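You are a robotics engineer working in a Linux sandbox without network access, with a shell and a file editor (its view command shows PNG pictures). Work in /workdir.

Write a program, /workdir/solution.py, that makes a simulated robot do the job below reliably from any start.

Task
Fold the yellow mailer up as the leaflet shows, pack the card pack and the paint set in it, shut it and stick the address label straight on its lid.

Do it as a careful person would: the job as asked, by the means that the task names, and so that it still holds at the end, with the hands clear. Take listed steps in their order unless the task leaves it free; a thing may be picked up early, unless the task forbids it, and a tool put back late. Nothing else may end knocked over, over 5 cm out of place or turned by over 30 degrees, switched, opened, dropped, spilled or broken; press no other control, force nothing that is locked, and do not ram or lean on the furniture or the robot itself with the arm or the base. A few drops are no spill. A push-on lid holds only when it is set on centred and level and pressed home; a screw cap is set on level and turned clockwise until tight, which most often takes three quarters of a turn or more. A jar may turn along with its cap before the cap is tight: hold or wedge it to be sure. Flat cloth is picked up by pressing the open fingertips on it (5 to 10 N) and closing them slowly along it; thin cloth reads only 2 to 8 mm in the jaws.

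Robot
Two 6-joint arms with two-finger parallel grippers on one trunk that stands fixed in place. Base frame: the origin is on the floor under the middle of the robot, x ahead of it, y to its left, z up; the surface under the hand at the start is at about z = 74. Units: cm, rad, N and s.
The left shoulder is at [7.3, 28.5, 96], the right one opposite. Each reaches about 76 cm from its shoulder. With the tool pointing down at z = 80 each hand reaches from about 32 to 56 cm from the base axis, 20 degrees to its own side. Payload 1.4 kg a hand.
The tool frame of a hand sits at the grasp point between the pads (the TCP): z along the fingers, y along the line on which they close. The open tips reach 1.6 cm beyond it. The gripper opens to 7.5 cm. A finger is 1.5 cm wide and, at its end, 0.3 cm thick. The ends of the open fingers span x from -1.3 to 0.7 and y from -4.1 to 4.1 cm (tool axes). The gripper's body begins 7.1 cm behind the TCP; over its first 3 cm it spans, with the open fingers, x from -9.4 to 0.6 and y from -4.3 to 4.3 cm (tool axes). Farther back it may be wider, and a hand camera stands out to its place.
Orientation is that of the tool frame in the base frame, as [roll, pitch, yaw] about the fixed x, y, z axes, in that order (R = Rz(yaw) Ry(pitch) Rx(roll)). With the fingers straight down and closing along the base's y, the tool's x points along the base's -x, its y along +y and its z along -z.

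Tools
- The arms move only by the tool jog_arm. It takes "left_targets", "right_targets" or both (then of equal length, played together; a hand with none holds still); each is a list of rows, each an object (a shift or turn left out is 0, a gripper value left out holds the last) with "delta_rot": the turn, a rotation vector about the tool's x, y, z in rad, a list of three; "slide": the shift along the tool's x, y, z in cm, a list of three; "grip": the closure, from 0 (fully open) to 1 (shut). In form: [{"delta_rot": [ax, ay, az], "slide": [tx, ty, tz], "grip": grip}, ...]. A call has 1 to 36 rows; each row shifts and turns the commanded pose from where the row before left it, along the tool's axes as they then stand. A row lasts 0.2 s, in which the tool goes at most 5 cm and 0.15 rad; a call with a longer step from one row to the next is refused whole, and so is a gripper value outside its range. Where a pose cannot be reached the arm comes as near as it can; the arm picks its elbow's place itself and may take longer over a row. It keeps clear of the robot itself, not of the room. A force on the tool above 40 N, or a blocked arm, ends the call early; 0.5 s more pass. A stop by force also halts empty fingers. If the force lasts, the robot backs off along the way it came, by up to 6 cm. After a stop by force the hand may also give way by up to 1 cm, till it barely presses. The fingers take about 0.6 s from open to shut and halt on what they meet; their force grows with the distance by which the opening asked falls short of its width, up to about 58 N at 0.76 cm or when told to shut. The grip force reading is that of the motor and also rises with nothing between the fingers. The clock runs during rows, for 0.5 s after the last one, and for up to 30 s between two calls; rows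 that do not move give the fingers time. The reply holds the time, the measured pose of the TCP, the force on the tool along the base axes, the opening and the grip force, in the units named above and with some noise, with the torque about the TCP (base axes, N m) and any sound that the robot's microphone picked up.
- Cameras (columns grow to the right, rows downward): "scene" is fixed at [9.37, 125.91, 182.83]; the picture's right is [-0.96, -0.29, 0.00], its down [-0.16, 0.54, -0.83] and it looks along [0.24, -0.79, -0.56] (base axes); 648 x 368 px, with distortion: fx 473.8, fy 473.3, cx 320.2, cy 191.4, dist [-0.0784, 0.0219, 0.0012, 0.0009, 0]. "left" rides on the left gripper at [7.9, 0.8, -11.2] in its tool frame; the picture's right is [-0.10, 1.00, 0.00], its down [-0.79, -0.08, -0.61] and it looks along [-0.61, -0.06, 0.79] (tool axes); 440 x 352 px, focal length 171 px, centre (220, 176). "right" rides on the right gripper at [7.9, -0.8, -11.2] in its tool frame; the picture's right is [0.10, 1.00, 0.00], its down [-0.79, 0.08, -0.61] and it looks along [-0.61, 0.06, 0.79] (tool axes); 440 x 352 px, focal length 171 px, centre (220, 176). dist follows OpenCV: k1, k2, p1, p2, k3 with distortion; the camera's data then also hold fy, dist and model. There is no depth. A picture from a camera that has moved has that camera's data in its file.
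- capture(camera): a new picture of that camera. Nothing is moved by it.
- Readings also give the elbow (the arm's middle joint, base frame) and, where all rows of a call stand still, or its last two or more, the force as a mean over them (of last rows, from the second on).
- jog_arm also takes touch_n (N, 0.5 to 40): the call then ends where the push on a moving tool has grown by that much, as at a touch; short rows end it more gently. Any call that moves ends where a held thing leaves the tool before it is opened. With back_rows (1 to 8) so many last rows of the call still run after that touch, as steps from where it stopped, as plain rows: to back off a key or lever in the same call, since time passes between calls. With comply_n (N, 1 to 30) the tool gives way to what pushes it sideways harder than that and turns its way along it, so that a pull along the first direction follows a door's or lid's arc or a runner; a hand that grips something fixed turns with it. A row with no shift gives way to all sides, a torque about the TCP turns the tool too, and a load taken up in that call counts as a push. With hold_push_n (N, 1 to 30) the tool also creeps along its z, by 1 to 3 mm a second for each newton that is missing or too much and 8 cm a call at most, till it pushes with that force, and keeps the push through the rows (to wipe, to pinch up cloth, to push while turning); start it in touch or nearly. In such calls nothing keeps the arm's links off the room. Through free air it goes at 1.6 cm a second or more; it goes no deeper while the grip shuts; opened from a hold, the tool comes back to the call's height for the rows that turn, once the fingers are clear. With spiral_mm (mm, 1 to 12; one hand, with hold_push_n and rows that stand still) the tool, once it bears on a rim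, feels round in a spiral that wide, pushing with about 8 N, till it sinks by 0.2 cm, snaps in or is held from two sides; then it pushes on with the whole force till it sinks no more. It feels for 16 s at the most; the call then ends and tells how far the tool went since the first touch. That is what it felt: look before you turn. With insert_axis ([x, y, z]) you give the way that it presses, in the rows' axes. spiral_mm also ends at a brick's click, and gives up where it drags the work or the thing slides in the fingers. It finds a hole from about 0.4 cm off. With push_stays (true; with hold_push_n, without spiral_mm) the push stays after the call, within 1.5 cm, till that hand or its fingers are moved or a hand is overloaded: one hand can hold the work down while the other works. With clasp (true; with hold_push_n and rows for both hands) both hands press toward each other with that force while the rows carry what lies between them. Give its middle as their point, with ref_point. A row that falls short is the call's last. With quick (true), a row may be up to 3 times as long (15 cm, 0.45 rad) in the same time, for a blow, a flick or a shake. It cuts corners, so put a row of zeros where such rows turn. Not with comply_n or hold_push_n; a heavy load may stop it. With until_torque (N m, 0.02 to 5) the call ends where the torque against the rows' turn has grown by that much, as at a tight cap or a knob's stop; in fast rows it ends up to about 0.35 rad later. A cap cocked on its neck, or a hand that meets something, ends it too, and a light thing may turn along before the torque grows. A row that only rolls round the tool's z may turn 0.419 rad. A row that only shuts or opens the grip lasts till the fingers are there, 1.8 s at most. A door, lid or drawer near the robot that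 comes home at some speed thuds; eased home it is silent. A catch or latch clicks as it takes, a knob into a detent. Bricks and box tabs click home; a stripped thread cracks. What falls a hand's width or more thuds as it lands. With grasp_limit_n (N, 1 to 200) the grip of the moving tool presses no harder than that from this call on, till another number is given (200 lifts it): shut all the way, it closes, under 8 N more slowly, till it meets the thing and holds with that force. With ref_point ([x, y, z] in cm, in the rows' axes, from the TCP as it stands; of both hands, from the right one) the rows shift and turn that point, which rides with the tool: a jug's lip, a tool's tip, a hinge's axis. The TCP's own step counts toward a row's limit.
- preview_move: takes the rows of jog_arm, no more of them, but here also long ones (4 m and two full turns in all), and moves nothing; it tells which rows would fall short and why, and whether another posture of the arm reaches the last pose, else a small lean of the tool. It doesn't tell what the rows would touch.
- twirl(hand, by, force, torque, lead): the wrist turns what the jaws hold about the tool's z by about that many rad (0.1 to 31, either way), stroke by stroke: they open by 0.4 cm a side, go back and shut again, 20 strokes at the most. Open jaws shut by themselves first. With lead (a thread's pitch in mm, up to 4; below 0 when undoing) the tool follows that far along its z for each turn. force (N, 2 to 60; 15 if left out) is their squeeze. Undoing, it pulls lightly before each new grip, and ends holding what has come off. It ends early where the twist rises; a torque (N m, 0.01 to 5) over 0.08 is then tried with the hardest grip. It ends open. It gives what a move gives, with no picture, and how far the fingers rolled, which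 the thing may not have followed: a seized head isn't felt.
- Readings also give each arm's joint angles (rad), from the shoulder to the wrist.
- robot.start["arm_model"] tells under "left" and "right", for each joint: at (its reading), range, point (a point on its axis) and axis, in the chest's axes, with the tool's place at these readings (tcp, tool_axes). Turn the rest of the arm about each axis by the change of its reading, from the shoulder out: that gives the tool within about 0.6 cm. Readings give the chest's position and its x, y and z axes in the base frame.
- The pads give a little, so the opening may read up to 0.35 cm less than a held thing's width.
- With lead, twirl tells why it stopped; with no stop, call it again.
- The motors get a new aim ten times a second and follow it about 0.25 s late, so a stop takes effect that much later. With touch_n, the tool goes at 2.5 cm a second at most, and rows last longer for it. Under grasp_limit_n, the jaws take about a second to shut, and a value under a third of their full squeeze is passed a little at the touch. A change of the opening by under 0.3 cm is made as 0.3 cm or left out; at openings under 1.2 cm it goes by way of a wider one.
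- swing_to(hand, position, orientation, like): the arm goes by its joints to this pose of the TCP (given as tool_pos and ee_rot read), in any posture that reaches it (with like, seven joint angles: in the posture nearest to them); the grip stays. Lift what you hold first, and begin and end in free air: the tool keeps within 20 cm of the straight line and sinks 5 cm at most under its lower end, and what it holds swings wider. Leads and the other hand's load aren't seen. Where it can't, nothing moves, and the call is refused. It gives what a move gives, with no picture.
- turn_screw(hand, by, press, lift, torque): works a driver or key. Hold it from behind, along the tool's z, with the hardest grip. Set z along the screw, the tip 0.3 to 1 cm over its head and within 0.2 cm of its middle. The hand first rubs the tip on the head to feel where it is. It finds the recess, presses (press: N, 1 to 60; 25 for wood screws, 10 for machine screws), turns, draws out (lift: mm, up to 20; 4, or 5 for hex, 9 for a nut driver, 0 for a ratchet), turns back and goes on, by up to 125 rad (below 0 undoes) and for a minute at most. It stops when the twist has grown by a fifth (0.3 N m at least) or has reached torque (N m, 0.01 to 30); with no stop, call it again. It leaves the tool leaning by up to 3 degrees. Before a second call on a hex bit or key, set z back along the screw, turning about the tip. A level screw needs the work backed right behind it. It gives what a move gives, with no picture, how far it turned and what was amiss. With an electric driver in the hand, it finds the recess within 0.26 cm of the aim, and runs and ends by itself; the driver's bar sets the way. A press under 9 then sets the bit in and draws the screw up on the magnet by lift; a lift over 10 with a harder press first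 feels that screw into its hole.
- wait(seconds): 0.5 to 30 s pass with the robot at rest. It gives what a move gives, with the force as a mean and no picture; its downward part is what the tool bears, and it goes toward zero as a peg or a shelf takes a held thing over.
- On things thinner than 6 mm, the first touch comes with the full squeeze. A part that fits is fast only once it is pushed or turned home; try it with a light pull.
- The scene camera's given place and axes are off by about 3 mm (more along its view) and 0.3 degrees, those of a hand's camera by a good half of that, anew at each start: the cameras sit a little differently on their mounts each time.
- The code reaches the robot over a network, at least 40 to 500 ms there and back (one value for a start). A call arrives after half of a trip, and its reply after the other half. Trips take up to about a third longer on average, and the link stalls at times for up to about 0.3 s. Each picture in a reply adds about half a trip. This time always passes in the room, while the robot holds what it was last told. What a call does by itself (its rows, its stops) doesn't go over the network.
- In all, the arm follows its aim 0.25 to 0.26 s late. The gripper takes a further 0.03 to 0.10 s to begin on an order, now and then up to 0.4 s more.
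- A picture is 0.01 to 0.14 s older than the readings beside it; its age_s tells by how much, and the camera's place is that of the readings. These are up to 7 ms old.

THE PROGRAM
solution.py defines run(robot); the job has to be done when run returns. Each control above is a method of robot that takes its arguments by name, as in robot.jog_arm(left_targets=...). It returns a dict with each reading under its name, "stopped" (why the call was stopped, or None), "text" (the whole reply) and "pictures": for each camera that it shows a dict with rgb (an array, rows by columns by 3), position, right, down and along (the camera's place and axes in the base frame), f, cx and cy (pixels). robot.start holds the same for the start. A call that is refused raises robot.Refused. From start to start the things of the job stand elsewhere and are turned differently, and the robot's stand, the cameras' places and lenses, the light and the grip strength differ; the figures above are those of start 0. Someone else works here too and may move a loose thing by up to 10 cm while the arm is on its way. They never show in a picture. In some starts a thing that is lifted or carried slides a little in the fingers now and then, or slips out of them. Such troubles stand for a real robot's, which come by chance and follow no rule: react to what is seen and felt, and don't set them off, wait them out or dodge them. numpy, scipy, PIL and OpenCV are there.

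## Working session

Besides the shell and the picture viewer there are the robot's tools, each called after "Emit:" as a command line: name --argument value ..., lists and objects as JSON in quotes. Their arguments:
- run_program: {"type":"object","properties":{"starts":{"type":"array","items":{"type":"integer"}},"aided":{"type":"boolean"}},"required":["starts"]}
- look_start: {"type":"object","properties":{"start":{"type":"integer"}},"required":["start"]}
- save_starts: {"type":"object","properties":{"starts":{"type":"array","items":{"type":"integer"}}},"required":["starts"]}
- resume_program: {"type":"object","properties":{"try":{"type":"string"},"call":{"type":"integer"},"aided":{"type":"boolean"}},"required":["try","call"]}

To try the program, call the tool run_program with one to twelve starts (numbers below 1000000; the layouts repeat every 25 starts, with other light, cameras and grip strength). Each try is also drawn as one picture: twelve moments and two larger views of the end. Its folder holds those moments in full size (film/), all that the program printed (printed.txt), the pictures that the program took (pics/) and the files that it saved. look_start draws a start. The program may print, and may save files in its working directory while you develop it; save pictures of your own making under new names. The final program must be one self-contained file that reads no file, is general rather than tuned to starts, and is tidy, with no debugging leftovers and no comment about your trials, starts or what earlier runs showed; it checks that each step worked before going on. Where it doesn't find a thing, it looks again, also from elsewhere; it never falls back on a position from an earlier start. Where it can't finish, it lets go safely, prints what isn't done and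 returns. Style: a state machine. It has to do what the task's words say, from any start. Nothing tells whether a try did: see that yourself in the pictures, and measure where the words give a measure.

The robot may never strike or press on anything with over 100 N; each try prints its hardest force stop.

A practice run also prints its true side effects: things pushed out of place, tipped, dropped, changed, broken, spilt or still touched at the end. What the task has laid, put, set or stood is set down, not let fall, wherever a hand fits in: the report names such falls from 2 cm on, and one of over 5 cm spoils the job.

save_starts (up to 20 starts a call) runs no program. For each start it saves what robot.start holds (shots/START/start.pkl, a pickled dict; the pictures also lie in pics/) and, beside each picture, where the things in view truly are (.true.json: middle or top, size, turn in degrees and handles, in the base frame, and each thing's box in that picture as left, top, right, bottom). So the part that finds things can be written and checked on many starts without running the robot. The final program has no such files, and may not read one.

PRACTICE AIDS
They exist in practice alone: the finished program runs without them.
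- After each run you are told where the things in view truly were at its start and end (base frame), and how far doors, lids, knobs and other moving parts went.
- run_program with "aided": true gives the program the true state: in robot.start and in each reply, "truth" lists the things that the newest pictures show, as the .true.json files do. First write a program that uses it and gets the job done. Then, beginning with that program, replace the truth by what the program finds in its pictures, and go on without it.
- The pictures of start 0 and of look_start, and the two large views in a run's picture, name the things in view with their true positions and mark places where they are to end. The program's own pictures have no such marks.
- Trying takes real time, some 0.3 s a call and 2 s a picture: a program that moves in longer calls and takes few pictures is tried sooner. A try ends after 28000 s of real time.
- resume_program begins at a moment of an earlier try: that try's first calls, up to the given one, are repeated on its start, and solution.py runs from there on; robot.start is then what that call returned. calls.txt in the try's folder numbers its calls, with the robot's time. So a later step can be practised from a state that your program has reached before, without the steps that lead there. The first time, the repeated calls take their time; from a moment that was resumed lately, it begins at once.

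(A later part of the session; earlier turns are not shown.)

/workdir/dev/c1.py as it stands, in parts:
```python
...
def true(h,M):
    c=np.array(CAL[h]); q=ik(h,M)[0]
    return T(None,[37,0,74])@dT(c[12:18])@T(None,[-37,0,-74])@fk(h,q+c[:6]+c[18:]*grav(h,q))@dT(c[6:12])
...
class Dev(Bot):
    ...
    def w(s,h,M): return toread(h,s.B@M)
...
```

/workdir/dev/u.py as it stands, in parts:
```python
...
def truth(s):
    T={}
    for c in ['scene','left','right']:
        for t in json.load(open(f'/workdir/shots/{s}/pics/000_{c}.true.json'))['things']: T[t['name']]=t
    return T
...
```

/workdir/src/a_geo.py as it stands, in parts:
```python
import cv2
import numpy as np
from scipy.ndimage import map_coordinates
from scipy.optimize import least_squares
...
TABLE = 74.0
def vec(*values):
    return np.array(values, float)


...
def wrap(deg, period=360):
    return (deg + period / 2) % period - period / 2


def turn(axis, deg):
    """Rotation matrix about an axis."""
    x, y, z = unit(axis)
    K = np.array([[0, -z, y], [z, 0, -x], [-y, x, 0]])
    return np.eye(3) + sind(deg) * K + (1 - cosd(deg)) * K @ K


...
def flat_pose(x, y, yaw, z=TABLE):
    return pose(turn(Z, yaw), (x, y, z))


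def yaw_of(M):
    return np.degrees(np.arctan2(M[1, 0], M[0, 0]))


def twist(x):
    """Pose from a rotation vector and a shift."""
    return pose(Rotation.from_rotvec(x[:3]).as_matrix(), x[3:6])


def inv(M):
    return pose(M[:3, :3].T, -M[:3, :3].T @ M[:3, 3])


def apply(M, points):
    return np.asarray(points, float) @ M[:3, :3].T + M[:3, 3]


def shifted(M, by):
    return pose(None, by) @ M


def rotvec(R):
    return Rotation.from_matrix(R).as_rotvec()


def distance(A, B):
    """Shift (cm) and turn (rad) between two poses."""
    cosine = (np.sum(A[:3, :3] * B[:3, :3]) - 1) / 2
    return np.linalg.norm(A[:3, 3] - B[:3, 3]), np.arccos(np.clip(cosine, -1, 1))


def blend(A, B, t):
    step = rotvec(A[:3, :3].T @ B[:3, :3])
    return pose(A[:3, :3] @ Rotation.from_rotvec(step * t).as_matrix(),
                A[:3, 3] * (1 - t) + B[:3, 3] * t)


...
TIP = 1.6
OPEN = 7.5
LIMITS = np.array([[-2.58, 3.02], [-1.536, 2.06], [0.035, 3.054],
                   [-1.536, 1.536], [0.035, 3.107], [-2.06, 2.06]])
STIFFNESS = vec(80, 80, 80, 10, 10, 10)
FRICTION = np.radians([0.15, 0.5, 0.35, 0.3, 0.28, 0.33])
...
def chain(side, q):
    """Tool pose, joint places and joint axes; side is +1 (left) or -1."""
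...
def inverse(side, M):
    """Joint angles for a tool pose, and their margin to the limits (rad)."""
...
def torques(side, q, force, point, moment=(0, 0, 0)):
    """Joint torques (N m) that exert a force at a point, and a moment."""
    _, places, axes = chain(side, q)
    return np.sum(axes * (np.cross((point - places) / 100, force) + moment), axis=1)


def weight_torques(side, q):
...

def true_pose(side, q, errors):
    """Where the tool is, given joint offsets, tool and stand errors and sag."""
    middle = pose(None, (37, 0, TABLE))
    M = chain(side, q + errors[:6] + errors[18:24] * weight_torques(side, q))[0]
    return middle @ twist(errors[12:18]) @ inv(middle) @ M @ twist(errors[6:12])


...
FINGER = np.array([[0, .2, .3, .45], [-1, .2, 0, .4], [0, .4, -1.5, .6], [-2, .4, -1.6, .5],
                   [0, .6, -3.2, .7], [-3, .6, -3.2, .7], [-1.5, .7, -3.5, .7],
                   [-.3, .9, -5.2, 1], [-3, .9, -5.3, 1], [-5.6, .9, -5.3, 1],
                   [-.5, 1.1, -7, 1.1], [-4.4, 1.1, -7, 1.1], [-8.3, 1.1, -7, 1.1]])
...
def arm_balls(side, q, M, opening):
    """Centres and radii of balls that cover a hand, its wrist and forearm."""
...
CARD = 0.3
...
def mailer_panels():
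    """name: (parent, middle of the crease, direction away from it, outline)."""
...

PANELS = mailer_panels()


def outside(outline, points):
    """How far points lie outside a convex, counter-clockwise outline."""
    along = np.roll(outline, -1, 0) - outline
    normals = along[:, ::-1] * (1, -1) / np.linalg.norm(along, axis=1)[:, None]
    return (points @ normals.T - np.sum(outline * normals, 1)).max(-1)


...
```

View /workdir/v/m.png

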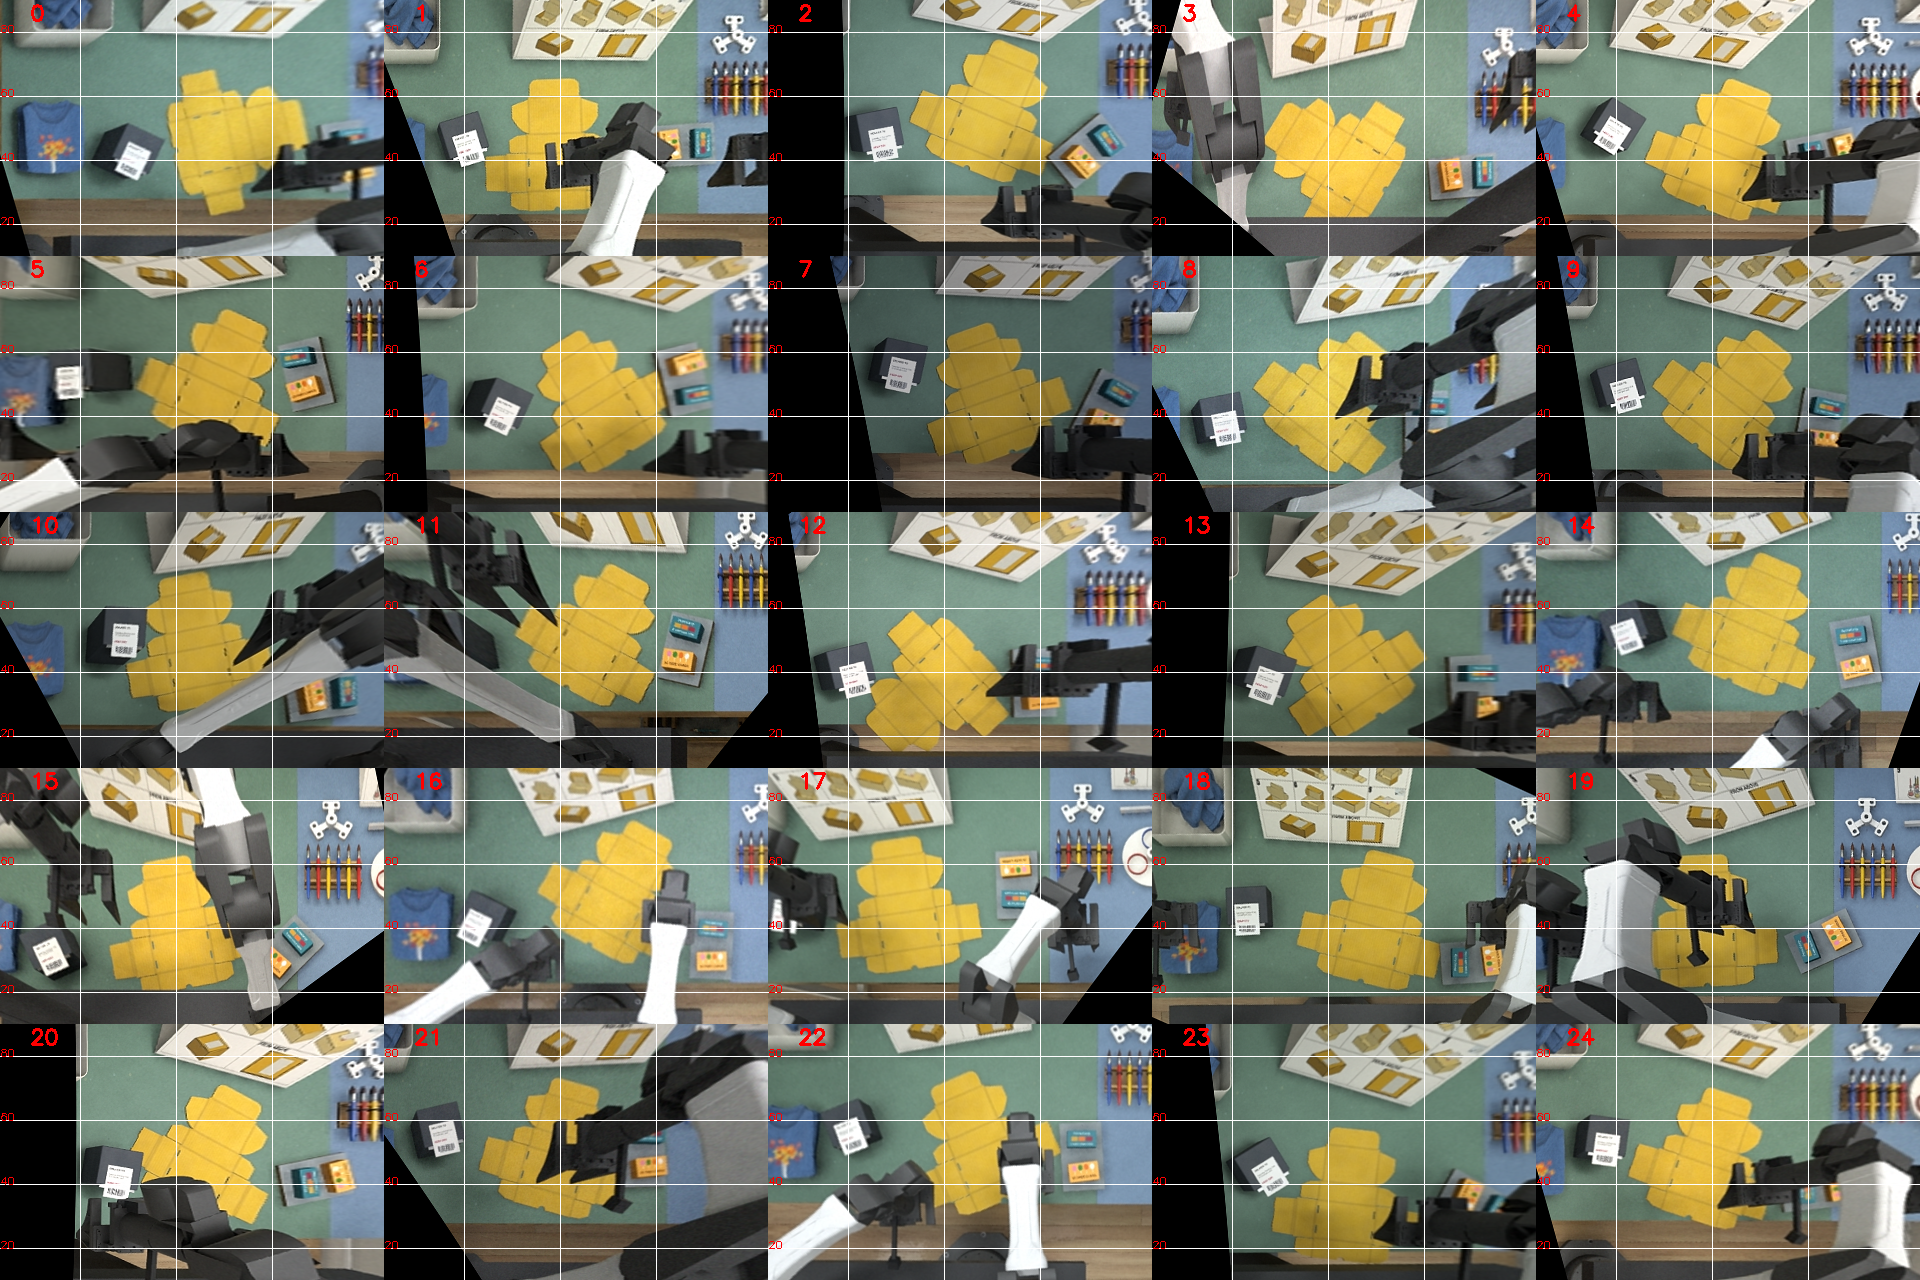

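```bash
cd /workdir; python3 - <<'E'
s=open('src/a_geo.py').read()
s=s.replace("import cv2\nimport numpy as np\n","from collections import namedtuple\nfrom functools import cached_property\nfrom itertools import product\n\nimport cv2\nimport numpy as np\n")
i=s.index("def outside(outline")
s=s[:i]+'''NAMES = list(PANELS)


def edge_lines(outline):
    """Outward normal and offset of each edge of a convex outline, padded to ten."""
    along = np.roll(outline, -1, 0) - outline
    normals = along[:, ::-1] * (1, -1) / np.linalg.norm(along, axis=1)[:, None]
    return np.resize(np.c_[normals, -np.sum(outline * normals, 1)], (10, 3))


EDGE_LINES = np.array([edge_lines(panel[3]) for panel in PANELS.values()])


def beside_panels(local):
    """How far points, given in each panel's own frame, lie outside its outline."""
    return (local[..., :2] @ EDGE_LINES[..., :2].transpose(0, 2, 1) + EDGE_LINES[:, None, :, 2]).max(-1)


class Mailer:
    """Where the mailer lies and how far each flap is folded (degrees)."""

    def __init__(self, place, angles=()):
        self.place = place
        self.angles = {**dict.fromkeys(PANELS, 0.0), **dict(angles)}

    def but(self, angles=(), place=None):
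        return Mailer(self.place if place is None else place, {**self.angles, **dict(angles)})

    @cached_property
    def frames(self):
        """For each panel, the pose that takes its flat outline to where it is."""
        frames = {None: self.place}
        for name, (parent, crease, away, _) in PANELS.items():
            R = turn((away[1], -away[0], 0), self.angles[name])
            frames[name] = frames[parent] @ pose(R, crease - R @ crease)
        return np.array([frames[name] for name in NAMES])

    def flap(self, name, angle=None):
        """Frame of a flap: origin on its crease, y away from it, z out of its inner face."""
        mailer = self if angle is None else self.but({name: angle})
        _, crease, away, _ = PANELS[name]
        return mailer.frames[NAMES.index(name)] @ pose(np.column_stack([np.cross(away, Z), away, Z]), crease)

    def local(self, points):
        """Points in the frame of each panel."""
        return (points - self.frames[:, None, :3, 3]) @ self.frames[:, :3, :3]

    def gaps(self, centres, radii):
        """Clearance of each panel (rows) from each ball (columns)."""
        local = self.local(centres)
        return np.hypot(np.maximum(beside_panels(local), 0), local[..., 2] - CARD / 2) - radii - CARD / 2
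'''
s=s.replace("PANELS = mailer_panels()\n\n\nNAMES","PANELS = mailer_panels()\nNAMES")
s=s.replace('''def true_pose(side, q, errors):
    """Where the tool is, given joint offsets, tool and stand errors and sag."""
    middle = pose(None, (37, 0, TABLE))
    M = chain(side, q + errors[:6] + errors[18:24] * weight_torques(side, q))[0]
    return middle @ twist(errors[12:18]) @ inv(middle) @ M @ twist(errors[6:12])
''','''def true_pose(side, q, errors, load=0.0):
    """Where the tool is, given joint offsets, tool and stand errors and sag."""
    middle = pose(None, (37, 0, TABLE))
    M = chain(side, q + errors[:6] + errors[18:24] * (weight_torques(side, q) - load))[0]
    return middle @ twist(errors[12:18]) @ inv(middle) @ M @ twist(errors[6:12])
''')
open('src/a_geo.py','w').write(s)
E
cat > src/b_arm.py <<'E'


# ---------------------------------------------------------------- moving

class Trouble(Exception):
    """A step could not be done as planned; the job looks again and retries."""


# A true tool pose, the jaws' opening, and the force and moment to exert there.
Target = namedtuple('Target', 'pose opening push', defaults=(None, np.zeros(6)))
USUAL_ERRORS = np.r_[np.zeros(18), 0, 0.001, -0.0005, 0.009, 0.013, 0.006]


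def pressing(M, opening, force, side=0.0):
    """Target that exerts a force with the fingertips, `side` cm off the middle."""
    lever = M[:3, :3] @ vec(0, side, TIP) / 100
    return Target(M, opening, np.r_[force, np.cross(lever, force)])


class Hand:
    """One arm: its readings, its calibration and what it was last told."""

    def __init__(self, side, reply):
        self.side, self.name = side, 'left' if side > 0 else 'right'
        self.errors = USUAL_ERRORS.copy()
        self.update(reply)
        self.rebase()

    def update(self, reply):
        R = Rotation.from_euler('xyz', reply[self.name + '_ee_rot']).as_matrix()
        self.read = pose(R, reply[self.name + '_tool_pos'])
        self.q = inverse(self.side, self.read)[0]
        self.opening = reply[self.name + '_opening']

    def rebase(self):
        """Take the measured pose as the commanded one, as the robot does after a stop."""
        self.commanded, self.commanded_q, self.wanted_q = self.read, self.q, self.q
        self.lead, self.trim = np.zeros(6), np.zeros(6)
        self.target = Target(self.pose, self.opening)

    @property
    def load(self):
        """Joint torques beyond friction."""
        lag = self.commanded_q - self.q
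        return (lag - np.clip(lag, -FRICTION, FRICTION)) * STIFFNESS

    @property
    def pose(self):
        return true_pose(self.side, self.q, self.errors, self.load)

    def tip(self, side=0):
        return apply(self.pose, (0, side * self.opening / 2, TIP))

    def joints_for(self, M):
        """The joint readings at which the tool truly has this pose, and their margin."""
        read = M
        for _ in range(3):
            q, _ = inverse(self.side, read)
            read = chain(self.side, q)[0] @ inv(true_pose(self.side, q, self.errors)) @ M
        return inverse(self.side, read)

    def command(self, target):
        """Pose to command for a target: ahead of it by the friction and the load."""
        q = self.joints_for(target.pose)[0]
        self.lead = np.clip(self.lead + 3 * (q - self.wanted_q), -FRICTION, FRICTION)
        self.wanted_q, self.target = q, target
        load = torques(self.side, q, target.push[:3], target.pose[:3, 3], target.push[3:])
        q = q + self.lead + self.trim + load * (1 / STIFFNESS + self.errors[18:24])
        self.commanded_q = np.clip(q, LIMITS[:, 0] + 0.01, LIMITS[:, 1] - 0.01)
        return chain(self.side, self.commanded_q)[0]

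    def line(self, targets, speed, spin):
        """Targets at even steps along straight lines."""
        steps, last = [], self.target
        for goal in targets:
            goal = goal if isinstance(goal, Target) else Target(goal)
            if goal.opening is None:
                goal = goal._replace(opening=last.opening)
            shift, angle = distance(last.pose, goal.pose)
            count = int(np.ceil(max(shift / speed, angle / spin, abs(goal.opening - last.opening) / 1.5,
                                    np.abs(goal.push - last.push).max() / 6, 0.5)))
            for t in np.arange(1, count + 1) / count:
                steps.append(Target(blend(last.pose, goal.pose, t), last.opening * (1 - t) + goal.opening * t,
                                    last.push * (1 - t) + goal.push * t))
            last = goal
        return steps


def block(M, size):
    """An obstacle: a box that stands on the pose M."""
    return inv(M @ pose(None, (0, 0, size[2] / 2))), vec(*size) / 2


FIXTURES = {'table': block(flat_pose(60, 0, 0, TABLE - 10), (120, 240, 10)),
            'trunk': block(flat_pose(0, 0, 0, 60), (35, 90, 29.5)),
            'leaflet': block(flat_pose(78, 0, 0), (22, 200, 30))}
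TIPS = np.r_[0, 1, len(FINGER), len(FINGER) + 1]


class Arms:
    """Both arms, with a map of what they must keep clear of."""

    def __init__(self, robot):
        self.robot = robot
        self.hands = {side: Hand(side, robot.start) for side in (1, -1)}
        self.obstacles = dict(FIXTURES)
        self.mailer = None
        self.random = np.random.default_rng(0)

    def other(self, hand):
        return self.hands[-hand.side]

    def take(self, reply):
        for hand in self.hands.values():
            hand.update(reply)
        return reply

    def wait(self, seconds):
        return self.take(self.robot.wait(seconds=seconds))

    def play(self, paths, **options):
        """Run targets, one a row, for one hand or both. Returns why it stopped, if it did."""
        rows = {hand: [] for hand in paths}
        for i in range(max(map(len, paths.values()))):
            goals = {hand: hand.command(path[min(i, len(path) - 1)]) for hand, path in paths.items()}
            gaps = np.array([distance(hand.commanded, M) for hand, M in goals.items()])
            count = int(np.ceil(max((gaps / (4.8, 0.145)).max(), 0.5)))
            for hand, M in goals.items():
                begin = hand.commanded
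                for t in np.arange(1, count + 1) / count:
                    step = inv(hand.commanded) @ blend(begin, M, t)
                    hand.commanded = hand.commanded @ step
                    rows[hand].append({'slide': step[:3, 3].tolist(), 'delta_rot': rotvec(step[:3, :3]).tolist(),
                                       'grip': float(np.clip(1 - hand.target.opening / OPEN, 0, 1))})
                hand.commanded = M
        for i in range(0, max(map(len, rows.values())), 36):
            batch = {hand.name + '_targets': mine[i:i + 36] for hand, mine in rows.items()}
            reply = self.take(self.robot.jog_arm(**batch, **options))
            if reply['stopped'] or 'short' in reply['text']:
                for hand in paths:
                    hand.rebase()
                return reply['stopped'] or 'a pose was out of reach'
        return None

    def move(self, hand, *targets, speed=2.0, spin=0.1, **options):
        """Straight lines through targets; a stop is trouble."""
        stop = self.play({hand: hand.line(targets, speed, spin)}, **options)
        if stop:
            raise Trouble(stop)

    def settle(self, hand, tolerance=0.12):
        """In free air, take out what is left between the tool and its target."""
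        for _ in range(3):
            shift, angle = distance(hand.pose, hand.target.pose)
            if shift < tolerance and angle < 0.012:
                return
            miss = hand.wanted_q - hand.q
            lead = np.where(np.abs(miss) > 0.0015, np.sign(miss) * FRICTION, hand.lead)
            hand.trim = np.clip(hand.trim + 0.8 * miss * (lead * hand.lead > 0), -0.02, 0.02)
            hand.lead = lead
            self.move(hand, hand.target)

    # -- clearance and routes

    def balls(self, hand, M=None, opening=None):
        M = hand.target.pose if M is None else M
        return arm_balls(hand.side, inverse(hand.side, M)[0], M, hand.target.opening if opening is None else opening)

    def clearance(self, hand, M, opening, mailer=None, touching=(), partner=None):
        """Least gap of an arm from the room, the mailer and the other arm.

        The fingers may meet whatever `touching` names."""
        centres, radii = self.balls(hand, M, opening)
        fingers = 2 * len(FINGER)
        gaps = []
        for name, (into, half) in self.obstacles.items():
            beyond = np.abs(apply(into, centres)) - half
            gap = np.linalg.norm(np.maximum(beyond, 0), axis=1) + np.minimum(beyond.max(1), 0) - radii
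            gaps.append(gap[fingers if name in touching else 0:].min())
        mailer = mailer or self.mailer
        if mailer:
            gap = mailer.gaps(centres, radii)
            gap[[name in touching for name in NAMES], :fingers] = np.inf
            gaps.append(gap.min())
        if partner is not False:
            others, sizes = partner or self.balls(self.other(hand))
            gaps.append((np.linalg.norm(centres[:, None] - others, axis=2) - radii[:, None] - sizes).min() - 1)
        return min(gaps)

    def ease(self, hand, M, opening=OPEN, **context):
        """How comfortable a pose is: centimetres of clearance, or 20 per radian of joint room."""
        return min(20 * (hand.joints_for(M)[1] - 0.02), self.clearance(hand, M, opening, **context))

    def route(self, hand, goal, opening):
        """A path of poses to the goal that is straight in the joints between a few waypoints."""
        begin, side = hand.target.pose, hand.side
        context = dict(opening=max(opening, hand.target.opening), partner=self.balls(self.other(hand)))
        ends = [(M, self.clearance(hand, M, **context)) for M in (begin, goal)]

        def leg(a, b):
            count = int(np.ceil(max(np.abs((b - a) * (50, 50, 40, 32, 28, 22)).sum() / 4.5, 1)))
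            poses = [chain(side, a + (b - a) * t)[0] for t in np.arange(1, count + 1) / count]
            for M in poses[count // 2:] + poses[:count // 2]:
                need = min(2.0, *(gap - 0.3 + 0.15 * distance(M, end)[0] for end, gap in ends))
                if self.clearance(hand, M, **context) < need:
                    return None
            return poses

        rest = vec(0.1, 0.1, 1.4, 1.2, 1.57, 0)
        for attempt in range(400):
            lifts = self.random.uniform(0, min(attempt, 15), 2) * (attempt > 0)
            stops = [inverse(side, M)[0] for M in
                     (begin, shifted(begin, lifts[0] * Z), shifted(goal, lifts[1] * Z), goal)]
            if attempt > 12:
                middle = (stops[1] + stops[2]) / 2
                stops.insert(2, middle + (rest - middle) * self.random.uniform(0, 1.2, 6))
            stops[1:-1] = np.clip(stops[1:-1], LIMITS[:, 0] + 0.12, LIMITS[:, 1] - 0.12)
            path = []
            for a, b in zip(stops, stops[1:]):
                poses = leg(a, b)
                if poses is None:
                    break
                path += poses
            else:
                return path
        raise Trouble('no free way for the %s hand' % hand.name)

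    def travel(self, hand, goal, opening=None):
        """Go through free air to a pose."""
        opening = hand.target.opening if opening is None else opening
        path, kept = self.route(hand, goal, opening), [hand.target.pose]
        for M, after in zip(path, path[1:]):
            shift, angle = distance(kept[-1], after)
            if shift > 4.3 or angle > 0.125:
                kept.append(M)
        hand.trim = np.zeros(6)
        self.move(hand, *(Target(M, opening) for M in kept[1:] + [goal]), speed=4.5, spin=0.135)
E
cat > dev/h.py <<'E'


# ======================= dev harness
import builtins, os, pickle, sys, types
np.set_printoptions(precision=2, suppress=True, linewidth=170)
CAL={1: [-0.00926, -0.00993, 0.01169, -0.03934, -0.02908, 0.07549, -0.00068, 0.00033, -0.00071, 0.08975, 0.12275, -0.22972, 0.0025, -0.01045, 0.00102, -0.48844, 0.34111, 0.36686, 0.0, 0.00123, -0.00084, 0.00912, 0.01441, 0.0054], -1: [-0.00312, -0.00151, 0.01235, 0.01452, -0.00227, -0.01853, -0.00055, -0.00209, -0.00033, 0.10462, 0.05762, 0.2576, -0.00373, -0.02199, 0.00616, 0.95048, 0.142, 0.32079, 0.0, 0.00088, -0.00039, 0.00841, 0.0115, 0.00685]}
OFFLINE='/runs/' not in os.getcwd()
START=0 if OFFLINE else int(os.getcwd().split('start')[-1]); VAR=START//25
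def print(*a,**k):
    if OFFLINE: return builtins.print(*a,**k)
    with open('out.txt','a') as f: builtins.print(*a,file=f,**k)
TN={'front wall':'front','back wall':'back','lid':'lid','tuck flap':'tuck'}
for _s,_w in((1,'right'),(-1,'left')):
    for _a,_b in(('front ear','front ear'),('back ear','back ear'),('lid wing','wing'),('outer wall','outer'),('wall top','rim'),('inner wall','inner')): TN[_w+' '+_a]=(_b,_s)
def short(n): return n[:2] if isinstance(n,str) else 'LR'[n[1]>0]+''.join(w[0] for w in n[0].split())
def show_angles(A): return ' '.join('%s=%.0f'%(short(n),v) for n,v in A.items() if abs(v)>1.4)
class Spy:
    "counts calls, keeps the newest truth, logs"
    def __init__(s,robot,n=0):
        s.robot=robot; s.n=n; s.start=robot.start; s.Refused=robot.Refused; s.truth={}; s.job=None; s.fresh={}; s.time=0; s.note(robot.start)
    def note(s,r):
        s.last=r; s.time=r.get('time',s.time); s.fresh={t['name']:t for t in r.get('truth',[])}; s.truth.update(s.fresh)
    def __getattr__(s,name):
        f=getattr(s.robot,name)
        def g(**k):
            r=f(**k); s.n+=1; s.note(r); return r
        return g
    def angles(s,fresh=False): return {TN[n[14:]]:t['now'] for n,t in (s.fresh if fresh else s.truth).items() if 'now' in t and n[14:] in TN}
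    def mailer(s):
        t=s.truth['yellow mailer']; m=Mailer(flat_pose(*t['centre'][:2],t['yaw']),s.angles())
        P=[(TN[n[14:]],u['centre']) for n,u in s.fresh.items() if 'now' in u]
        if len(P)>3 and t['tilt']<2:
            c=lambda n:np.r_[(PANELS[n][3].min(0)+PANELS[n][3].max(0))/2,.15]
            L=np.array([apply(inv(m.place)@m.frames[NAMES.index(n)],c(n)) for n,_ in P])[:,:2]; W=np.array([p for _,p in P])[:,:2]
            L=L-L.mean(0); W=W-W.mean(0); yaw=np.degrees(np.arctan2((L[:,0]*W[:,1]-L[:,1]*W[:,0]).sum(),(L*W).sum()))
            m=m.but(place=flat_pose(*t['centre'][:2],t['yaw']+np.clip(wrap(yaw-t['yaw']),-.5,.5)))
        return m
_play=Arms.play
VERBOSE=True
def _logged(self,paths,**o):
    stop=_play(self,paths,**o); sp=self.robot; r=sp.last
    if VERBOSE or stop:
        B=self.mailer.place if self.mailer else np.eye(4); out='#%d %.0fs'%(sp.n,sp.time)
        for h in paths:
            M=h.pose; W=paths[h][-1].pose
            out+=' %s %s miss %s %.1f° F %s o%.2f'%(h.name[0],apply(inv(B)@M,(0,0,TIP)).round(1),(B[:3,:3].T@(apply(M,(0,0,TIP))-apply(W,(0,0,TIP)))).round(2),np.degrees(distance(M,W)[1]),(B[:3,:3].T@r[h.name+'_wrist_force']).round(),h.opening)
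        extra=[l for l in r['text'].split('\n') if not l.startswith(('left','right','chest','time','truth','stopped')) or 'short' in l]
        A=sp.angles(True); old=getattr(self,'_shown',{}); ch={n:v for n,v in A.items() if abs(v-old.get(n,0))>1.5}; self._shown={**old,**ch}
        out+=' '+' '.join('%s=%.0f'%(short(n),v) for n,v in ch.items())
        t=sp.fresh.get('yellow mailer')
        if t:
            D=inv(B)@flat_pose(*t['centre'][:2],t['yaw'],t['centre'][2]-.15)
            if np.linalg.norm(D[:3,3])>.25 or abs(yaw_of(D))>1.1 or t['tilt']>1: out+=' |box %.1f %.1f %.1f %.0f° t%.0f'%(*D[:3,3],yaw_of(D),t['tilt'])
        print(' '.join(out.split()),stop or '',*extra)
    return stop
Arms.play=_logged
def _register():
    m=types.ModuleType('sol'); sys.modules['sol']=m
    for k,v in list(globals().items()):
        if isinstance(v,type) and v.__module__ in(__name__,'sol'): v.__module__='sol'; setattr(m,k,v)
def checkpoint(job,tag=''):
    if OFFLINE: return
    _register(); sp=job.robot; job.robot=None; pickle.dump((job,sp.truth),open('ck_%d.pkl'%sp.n,'wb')); job.robot=sp
    print('== CK %d %s t=%.0f'%(sp.n,tag,sp.time),show_angles(sp.angles()))
def restore(robot,run,n):
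    _register(); job,tr=pickle.load(open('/workdir/runs/%s/ck_%d.pkl'%(run,n),'rb')); job.robot=Spy(robot,n); job.robot.truth={**tr,**job.robot.truth}; return job
E
cat > dev/build.sh <<'E'
#!/bin/bash
# build.sh out files...
cd /workdir; out=$1; shift
cat "$@" > $out && python3 -c "import ast;ast.parse(open('$out').read())"
E
chmod +x dev/build.sh; python3 - <<'E'
import json
T=json.load(open('/workdir/shots/1/pics/000_scene.true.json'))
print([t['name'] for t in T['things']])
import glob
for f in glob.glob('/workdir/shots/*/pics/*.true.json'):
    for t in json.load(open(f))['things']:
        if t['name'] in('label feeder','small goods board'): print(f[15:17],t)
E
```

```text
['yellow mailer', 'card pack', 'yellow mailer inside', 'paint set', 'address label', 'yellow mailer left front ear', 'yellow mailer left outer wall', 'yellow mailer left wall top', 'yellow mailer front wall', 'yellow mailer left inner wall', 'yellow mailer left back ear', 'yellow mailer back wall', 'yellow mailer right inner wall', 'yellow mailer right wall top', 'yellow mailer right front ear', 'yellow mailer right outer wall']
3/ {'name': 'label feeder', 'centre': [38.2, 29.6, 77.7], 'size': [12.0, 11.8, 7.5], 'yaw': -122.0, 'tilt': 0, 'foot_top_z': [74.0, 81.5], 'box': [168, 280, 174, 293]}
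3/ {'name': 'small goods board', 'centre': [34.0, -41.0, 74.5], 'size': [13.0, 21.0, 1.1], 'yaw': -175.0, 'tilt': 0, 'foot_top_z': [74.0, 75.1], 'box': [340, 134, 414, 197]}
3/ {'name': 'label feeder', 'centre': [38.2, 29.6, 77.7], 'size': [12.0, 11.8, 7.5], 'yaw': -122.0, 'tilt': 0, 'foot_top_z': [74.0, 81.5]}
3/ {'name': 'small goods board', 'centre': [34.0, -41.0, 74.5], 'size': [13.0, 21.0, 1.1], 'yaw': -175.0, 'tilt': 0, 'foot_top_z': [74.0, 75.1], 'box': [118, 77, 230, 142]}
3/ {'name': 'label feeder', 'centre': [38.2, 29.6, 77.7], 'size': [12.0, 11.8, 7.5], 'yaw': -122.0, 'tilt': 0, 'foot_top_z': [74.0, 81.5], 'box': [131, 115, 210, 196]}
3/ {'name': 'small goods board', 'centre': [34.0, -41.0, 74.5], 'size': [13.0, 21.0, 1.1], 'yaw': -175.0, 'tilt': 0, 'foot_top_z': [74.0, 75.1]}
23 {'name': 'small goods board', 'centre': [33.5, -43.7, 74.5], 'size': [13.0, 21.0, 1.1], 'yaw': 151.0, 'tilt': 0, 'foot_top_z': [74.0, 75.1], 'box': [324, 128, 363, 164]}
23 {'name': 'small goods board', 'centre': [33.5, -43.7, 74.5], 'size': [13.0, 21.0, 1.1], 'yaw': 151.0, 'tilt': 0, 'foot_top_z': [74.0, 75.1], 'box': [74, 0, 215, 149]}
23 {'name': 'small goods board', 'centre': [33.5, -43.7, 74.5], 'size': [13.0, 21.0, 1.1], 'yaw': 151.0, 'tilt': 0, 'foot_top_z': [74.0, 75.1], 'box': [0, 118, 86, 186]}
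8/ {'name': 'small goods board', 'centre': [36.6, -29.0, 74.5], 'size': [13.0, 21.0, 1.1], 'yaw': -91.0, 'tilt': 0, 'foot_top_z': [74.0, 75.1], 'box': [344, 117, 396, 159]}
8/ {'name': 'small goods board', 'centre': [36.6, -29.0, 74.5], 'size': [13.0, 21.0, 1.1], 'yaw': -91.0, 'tilt': 0, 'foot_top_z': [74.0, 75.1], 'box': [114, 31, 207, 161]}
8/ {'name': 'small goods board', 'centre': [36.6, -29.0, 74.5], 'size': [13.0, 21.0, 1.1], 'yaw': -91.0, 'tilt': 0, 'foot_top_z': [74.0, 75.1], 'box': [0, 105, 91, 200]}
5/ {'name': 'label feeder', 'centre': [52.1, 19.5, 77.7], 'size': [12.0, 11.8, 7.5], 'yaw': -87.0, 'tilt': 0, 'foot_top_z': [74.0, 81.5], 'box': [292, 159, 324, 189]}
5/ {'name': 'label feeder', 'centre': [52.1, 19.5, 77.7], 'size': [12.0, 11.8, 7.5], 'yaw': -87.0, 'tilt': 0, 'foot_top_z': [74.0, 81.5]}
5/ {'name': 'label feeder', 'centre': [52.1, 19.5, 77.7], 'size': [12.0, 11.8, 7.5], 'yaw': -87.0, 'tilt': 0, 'foot_top_z': [74.0, 81.5], 'box': [268, 168, 334, 223]}
17 {'name': 'label feeder', 'centre': [45.1, 42.3, 77.7], 'size': [12.0, 11.8, 7.5], 'yaw': -98.0, 'tilt': 0, 'foot_top_z': [74.0, 81.5], 'box': [234, 101, 277, 143]}
17 {'name': 'label feeder', 'centre': [45.1, 42.3, 77.7], 'size': [12.0, 11.8, 7.5], 'yaw': -98.0, 'tilt': 0, 'foot_top_z': [74.0, 81.5]}
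17 {'name': 'label feeder', 'centre': [45.1, 42.3, 77.7], 'size': [12.0, 11.8, 7.5], 'yaw': -98.0, 'tilt': 0, 'foot_top_z': [74.0, 81.5], 'box': [296, 116, 404, 186]}
21 {'name': 'label feeder', 'centre': [54.8, 40.2, 77.7], 'size': [12.0, 11.8, 7.5], 'yaw': -77.0, 'tilt': 0, 'foot_top_z': [74.0, 81.5], 'box': [187, 263, 268, 346]}
21 {'name': 'label feeder', 'centre': [54.8, 40.2, 77.7], 'size': [12.0, 11.8, 7.5], 'yaw': -77.0, 'tilt': 0, 'foot_top_z': [74.0, 81.5]}
21 {'name': 'label feeder', 'centre': [54.8, 40.2, 77.7], 'size': [12.0, 11.8, 7.5], 'yaw': -77.0, 'tilt': 0, 'foot_top_z': [74.0, 81.5], 'box': [285, 151, 359, 209]}
9/ {'name': 'small goods board', 'centre': [37.9, -32.9, 74.5], 'size': [13.0, 21.0, 1.1], 'yaw': -100.0, 'tilt': 0, 'foot_top_z': [74.0, 75.1], 'box': [318, 125, 361, 159]}
9/ {'name': 'small goods board', 'centre': [37.9, -32.9, 74.5], 'size': [13.0, 21.0, 1.1], 'yaw': -100.0, 'tilt': 0, 'foot_top_z': [74.0, 75.1], 'box': [131, 34, 211, 159]}
9/ {'name': 'small goods board', 'centre': [37.9, -32.9, 74.5], 'size': [13.0, 21.0, 1.1], 'yaw': -100.0, 'tilt': 0, 'foot_top_z': [74.0, 75.1], 'box': [1, 110, 105, 195]}
2/ {'name': 'small goods board', 'centre': [42.6, -43.2, 74.6], 'size': [13.0, 21.0, 1.1], 'yaw': -140.0, 'tilt': 0, 'foot_top_z': [74.0, 75.2], 'box': [292, 86, 375, 138]}
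2/ {'name': 'small goods board', 'centre': [42.6, -43.2, 74.6], 'size': [13.0, 21.0, 1.1], 'yaw': -140.0, 'tilt': 0, 'foot_top_z': [74.0, 75.2], 'box': [82, 71, 204, 181]}
2/ {'name': 'small goods board', 'centre': [42.6, -43.2, 74.6], 'size': [13.0, 21.0, 1.1], 'yaw': -140.0, 'tilt': 0, 'foot_top_z': [74.0, 75.2], 'box': [0, 137, 75, 218]}
11 {'name': 'small goods board', 'centre': [47.2, -39.7, 74.5], 'size': [13.0, 21.0, 1.1], 'yaw': -103.0, 'tilt': 0, 'foot_top_z': [74.0, 75.1], 'box': [358, 243, 459, 304]}
11 {'name': 'label feeder', 'centre': [45.6, 25.7, 77.7], 'size': [12.0, 11.8, 7.5], 'yaw': -78.0, 'tilt': 0, 'foot_top_z': [74.0, 81.5], 'box': [254, 147, 285, 182]}
11 {'name': 'small goods board', 'centre': [47.2, -39.7, 74.5], 'size': [13.0, 21.0, 1.1], 'yaw': -103.0, 'tilt': 0, 'foot_top_z': [74.0, 75.1], 'box': [119, 98, 185, 179]}
11 {'name': 'label feeder', 'centre': [45.6, 25.7, 77.7], 'size': [12.0, 11.8, 7.5], 'yaw': -78.0, 'tilt': 0, 'foot_top_z': [74.0, 81.5], 'box': [352, 157, 408, 205]}
11 {'name': 'small goods board', 'centre': [47.2, -39.7, 74.5], 'size': [13.0, 21.0, 1.1], 'yaw': -103.0, 'tilt': 0, 'foot_top_z': [74.0, 75.1], 'box': [23, 172, 107, 232]}
11 {'name': 'label feeder', 'centre': [45.6, 25.7, 77.7], 'size': [12.0, 11.8, 7.5], 'yaw': -78.0, 'tilt': 0, 'foot_top_z': [74.0, 81.5], 'box': [304, 140, 390, 209]}
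13 {'name': 'small goods board', 'centre': [34.7, -42.9, 74.5], 'size': [13.0, 21.0, 1.1], 'yaw': -87.0, 'tilt': 0, 'foot_top_z': [74.0, 75.1], 'box': [284, 144, 345, 168]}
13 {'name': 'small goods board', 'centre': [34.7, -42.9, 74.5], 'size': [13.0, 21.0, 1.1], 'yaw': -87.0, 'tilt': 0, 'foot_top_z': [74.0, 75.1], 'box': [100, 38, 191, 165]}
13 {'name': 'small goods board', 'centre': [34.7, -42.9, 74.5], 'size': [13.0, 21.0, 1.1], 'yaw': -87.0, 'tilt': 0, 'foot_top_z': [74.0, 75.1], 'box': [0, 97, 75, 187]}
14 {'name': 'label feeder', 'centre': [54.1, 20.8, 77.7], 'size': [12.0, 11.8, 7.5], 'yaw': -70.0, 'tilt': 0, 'foot_top_z': [74.0, 81.5], 'box': [252, 95, 297, 141]}
14 {'name': 'small goods board', 'centre': [46.9, -45.3, 74.5], 'size': [13.0, 21.0, 1.1], 'yaw': -80.0, 'tilt': 0, 'foot_top_z': [74.0, 75.1], 'box': [276, 256, 361, 328]}
14 {'name': 'label feeder', 'centre': [54.1, 20.8, 77.7], 'size': [12.0, 11.8, 7.5], 'yaw': -70.0, 'tilt': 0, 'foot_top_z': [74.0, 81.5], 'box': [378, 200, 440, 242]}
14 {'name': 'small goods board', 'centre': [46.9, -45.3, 74.5], 'size': [13.0, 21.0, 1.1], 'yaw': -80.0, 'tilt': 0, 'foot_top_z': [74.0, 75.1], 'box': [198, 159, 247, 217]}
14 {'name': 'label feeder', 'centre': [54.1, 20.8, 77.7], 'size': [12.0, 11.8, 7.5], 'yaw': -70.0, 'tilt': 0, 'foot_top_z': [74.0, 81.5], 'box': [298, 165, 349, 215]}
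14 {'name': 'small goods board', 'centre': [46.9, -45.3, 74.5], 'size': [13.0, 21.0, 1.1], 'yaw': -80.0, 'tilt': 0, 'foot_top_z': [74.0, 75.1], 'box': [0, 160, 108, 225]}
19 {'name': 'small goods board', 'centre': [35.6, -35.2, 74.5], 'size': [13.0, 21.0, 1.1], 'yaw': 25.0, 'tilt': 0, 'foot_top_z': [74.0, 75.1], 'box': [269, 220, 374, 309]}
19 {'name': 'small goods board', 'centre': [35.6, -35.2, 74.5], 'size': [13.0, 21.0, 1.1], 'yaw': 25.0, 'tilt': 0, 'foot_top_z': [74.0, 75.1], 'box': [72, 36, 213, 146]}
19 {'name': 'small goods board', 'centre': [35.6, -35.2, 74.5], 'size': [13.0, 21.0, 1.1], 'yaw': 25.0, 'tilt': 0, 'foot_top_z': [74.0, 75.1], 'box': [0, 103, 88, 195]}
24 {'name': 'small goods board', 'centre': [38.7, -31.8, 74.5], 'size': [13.0, 21.0, 1.1], 'yaw': 6.0, 'tilt': 0, 'foot_top_z': [74.0, 75.1], 'box': [374, 126, 395, 160]}
24 {'name': 'small goods board', 'centre': [38.7, -31.8, 74.5], 'size': [13.0, 21.0, 1.1], 'yaw': 6.0, 'tilt': 0, 'foot_top_z': [74.0, 75.1], 'box': [92, 109, 202, 167]}
24 {'name': 'small goods board', 'centre': [38.7, -31.8, 74.5], 'size': [13.0, 21.0, 1.1], 'yaw': 6.0, 'tilt': 0, 'foot_top_z': [74.0, 75.1], 'box': [0, 110, 75, 181]}
7/ {'name': 'small goods board', 'centre': [42.5, -48.9, 74.5], 'size': [13.0, 21.0, 1.1], 'yaw': -117.0, 'tilt': 0, 'foot_top_z': [74.0, 75.1], 'box': [329, 131, 382, 171]}
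7/ {'name': 'small goods board', 'centre': [42.5, -48.9, 74.5], 'size': [13.0, 21.0, 1.1], 'yaw': -117.0, 'tilt': 0, 'foot_top_z': [74.0, 75.1], 'box': [106, 104, 196, 188]}
7/ {'name': 'small goods board', 'centre': [42.5, -48.9, 74.5], 'size': [13.0, 21.0, 1.1], 'yaw': -117.0, 'tilt': 0, 'foot_top_z': [74.0, 75.1], 'box': [0, 144, 68, 221]}
0/ {'name': 'small goods board', 'centre': [41.8, -50.4, 74.5], 'size': [13.0, 21.0, 1.1], 'yaw': -81.0, 'tilt': 0, 'foot_top_z': [74.0, 75.1], 'box': [341, 158, 391, 178]}
0/ {'name': 'small goods board', 'centre': [41.8, -50.4, 74.5], 'size': [13.0, 21.0, 1.1], 'yaw': -81.0, 'tilt': 0, 'foot_top_z': [74.0, 75.1], 'box': [47, 66, 162, 179]}
0/ {'name': 'small goods board', 'centre': [41.8, -50.4, 74.5], 'size': [13.0, 21.0, 1.1], 'yaw': -81.0, 'tilt': 0, 'foot_top_z': [74.0, 75.1], 'box': [0, 141, 69, 214]}
22 {'name': 'small goods board', 'centre': [48.1, -43.2, 74.6], 'size': [13.0, 21.0, 1.1], 'yaw': -86.0, 'tilt': 0, 'foot_top_z': [74.0, 75.2], 'box': [351, 194, 411, 265]}
22 {'name': 'small goods board', 'centre': [48.1, -43.2, 74.6], 'size': [13.0, 21.0, 1.1], 'yaw': -86.0, 'tilt': 0, 'foot_top_z': [74.0, 75.2], 'box': [93, 101, 177, 194]}
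22 {'name': 'small goods board', 'centre': [48.1, -43.2, 74.6], 'size': [13.0, 21.0, 1.1], 'yaw': -86.0, 'tilt': 0, 'foot_top_z': [74.0, 75.2], 'box': [0, 156, 103, 221]}
20 {'name': 'label feeder', 'centre': [45.0, 23.8, 77.7], 'size': [12.0, 11.8, 7.5], 'yaw': -100.0, 'tilt': 0, 'foot_top_z': [74.0, 81.5], 'box': [272, 282, 344, 362]}
20 {'name': 'small goods board', 'centre': [42.0, -41.9, 74.5], 'size': [13.0, 21.0, 1.1], 'yaw': 12.0, 'tilt': 0, 'foot_top_z': [74.0, 75.1], 'box': [295, 139, 349, 179]}
20 {'name': 'label feeder', 'centre': [45.0, 23.8, 77.7], 'size': [12.0, 11.8, 7.5], 'yaw': -100.0, 'tilt': 0, 'foot_top_z': [74.0, 81.5], 'box': [433, 224, 440, 234]}
20 {'name': 'small goods board', 'centre': [42.0, -41.9, 74.5], 'size': [13.0, 21.0, 1.1], 'yaw': 12.0, 'tilt': 0, 'foot_top_z': [74.0, 75.1], 'box': [209, 169, 299, 210]}
20 {'name': 'label feeder', 'centre': [45.0, 23.8, 77.7], 'size': [12.0, 11.8, 7.5], 'yaw': -100.0, 'tilt': 0, 'foot_top_z': [74.0, 81.5], 'box': [107, 152, 182, 210]}
20 {'name': 'small goods board', 'centre': [42.0, -41.9, 74.5], 'size': [13.0, 21.0, 1.1], 'yaw': 12.0, 'tilt': 0, 'foot_top_z': [74.0, 75.1]}
18 {'name': 'small goods board', 'centre': [29.0, -45.9, 74.6], 'size': [13.0, 21.0, 1.1], 'yaw': 4.0, 'tilt': 0, 'foot_top_z': [74.0, 75.2], 'box': [379, 139, 450, 200]}
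18 {'name': 'label feeder', 'centre': [45.0, 22.7, 77.7], 'size': [12.0, 11.8, 7.5], 'yaw': -87.0, 'tilt': 0, 'foot_top_z': [74.0, 81.5], 'box': [151, 185, 212, 242]}
18 {'name': 'small goods board', 'centre': [29.0, -45.9, 74.6], 'size': [13.0, 21.0, 1.1], 'yaw': 4.0, 'tilt': 0, 'foot_top_z': [74.0, 75.2], 'box': [112, 38, 256, 127]}
18 {'name': 'label feeder', 'centre': [45.0, 22.7, 77.7], 'size': [12.0, 11.8, 7.5], 'yaw': -87.0, 'tilt': 0, 'foot_top_z': [74.0, 81.5], 'box': [426, 181, 440, 205]}
18 {'name': 'small goods board', 'centre': [29.0, -45.9, 74.6], 'size': [13.0, 21.0, 1.1], 'yaw': 4.0, 'tilt': 0, 'foot_top_z': [74.0, 75.2]}
18 {'name': 'label feeder', 'centre': [45.0, 22.7, 77.7], 'size': [12.0, 11.8, 7.5], 'yaw': -87.0, 'tilt': 0, 'foot_top_z': [74.0, 81.5], 'box': [118, 138, 198, 202]}
15 {'name': 'small goods board', 'centre': [32.7, -34.4, 74.5], 'size': [13.0, 21.0, 1.1], 'yaw': -135.0, 'tilt': 0, 'foot_top_z': [74.0, 75.1], 'box': [429, 280, 521, 347]}
15 {'name': 'small goods board', 'centre': [32.7, -34.4, 74.5], 'size': [13.0, 21.0, 1.1], 'yaw': -135.0, 'tilt': 0, 'foot_top_z': [74.0, 75.1], 'box': [77, 0, 211, 144]}
15 {'name': 'small goods board', 'centre': [32.7, -34.4, 74.5], 'size': [13.0, 21.0, 1.1], 'yaw': -135.0, 'tilt': 0, 'foot_top_z': [74.0, 75.1], 'box': [0, 80, 82, 182]}
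12 {'name': 'small goods board', 'centre': [36.4, -26.6, 74.5], 'size': [13.0, 21.0, 1.1], 'yaw': -88.0, 'tilt': 0, 'foot_top_z': [74.0, 75.1], 'box': [305, 120, 386, 152]}
12 {'name': 'small goods board', 'centre': [36.4, -26.6, 74.5], 'size': [13.0, 21.0, 1.1], 'yaw': -88.0, 'tilt': 0, 'foot_top_z': [74.0, 75.1], 'box': [134, 7, 231, 150]}
12 {'name': 'small goods board', 'centre': [36.4, -26.6, 74.5], 'size': [13.0, 21.0, 1.1], 'yaw': -88.0, 'tilt': 0, 'foot_top_z': [74.0, 75.1], 'box': [0, 77, 109, 184]}
16 {'name': 'small goods board', 'centre': [35.3, -47.3, 74.5], 'size': [13.0, 21.0, 1.1], 'yaw': -93.0, 'tilt': 0, 'foot_top_z': [74.0, 75.1], 'box': [318, 230, 380, 281]}
16 {'name': 'small goods board', 'centre': [35.3, -47.3, 74.5], 'size': [13.0, 21.0, 1.1], 'yaw': -93.0, 'tilt': 0, 'foot_top_z': [74.0, 75.1], 'box': [60, 0, 176, 150]}
16 {'name': 'small goods board', 'centre': [35.3, -47.3, 74.5], 'size': [13.0, 21.0, 1.1], 'yaw': -93.0, 'tilt': 0, 'foot_top_z': [74.0, 75.1], 'box': [0, 101, 84, 187]}
4/ {'name': 'small goods board', 'centre': [42.5, -33.4, 74.5], 'size': [13.0, 21.0, 1.1], 'yaw': 12.0, 'tilt': 0, 'foot_top_z': [74.0, 75.1], 'box': [350, 114, 374, 155]}
4/ {'name': 'small goods board', 'centre': [42.5, -33.4, 74.5], 'size': [13.0, 21.0, 1.1], 'yaw': 12.0, 'tilt': 0, 'foot_top_z': [74.0, 75.1], 'box': [78, 96, 204, 171]}
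4/ {'name': 'small goods board', 'centre': [42.5, -33.4, 74.5], 'size': [13.0, 21.0, 1.1], 'yaw': 12.0, 'tilt': 0, 'foot_top_z': [74.0, 75.1], 'box': [0, 161, 113, 224]}
```

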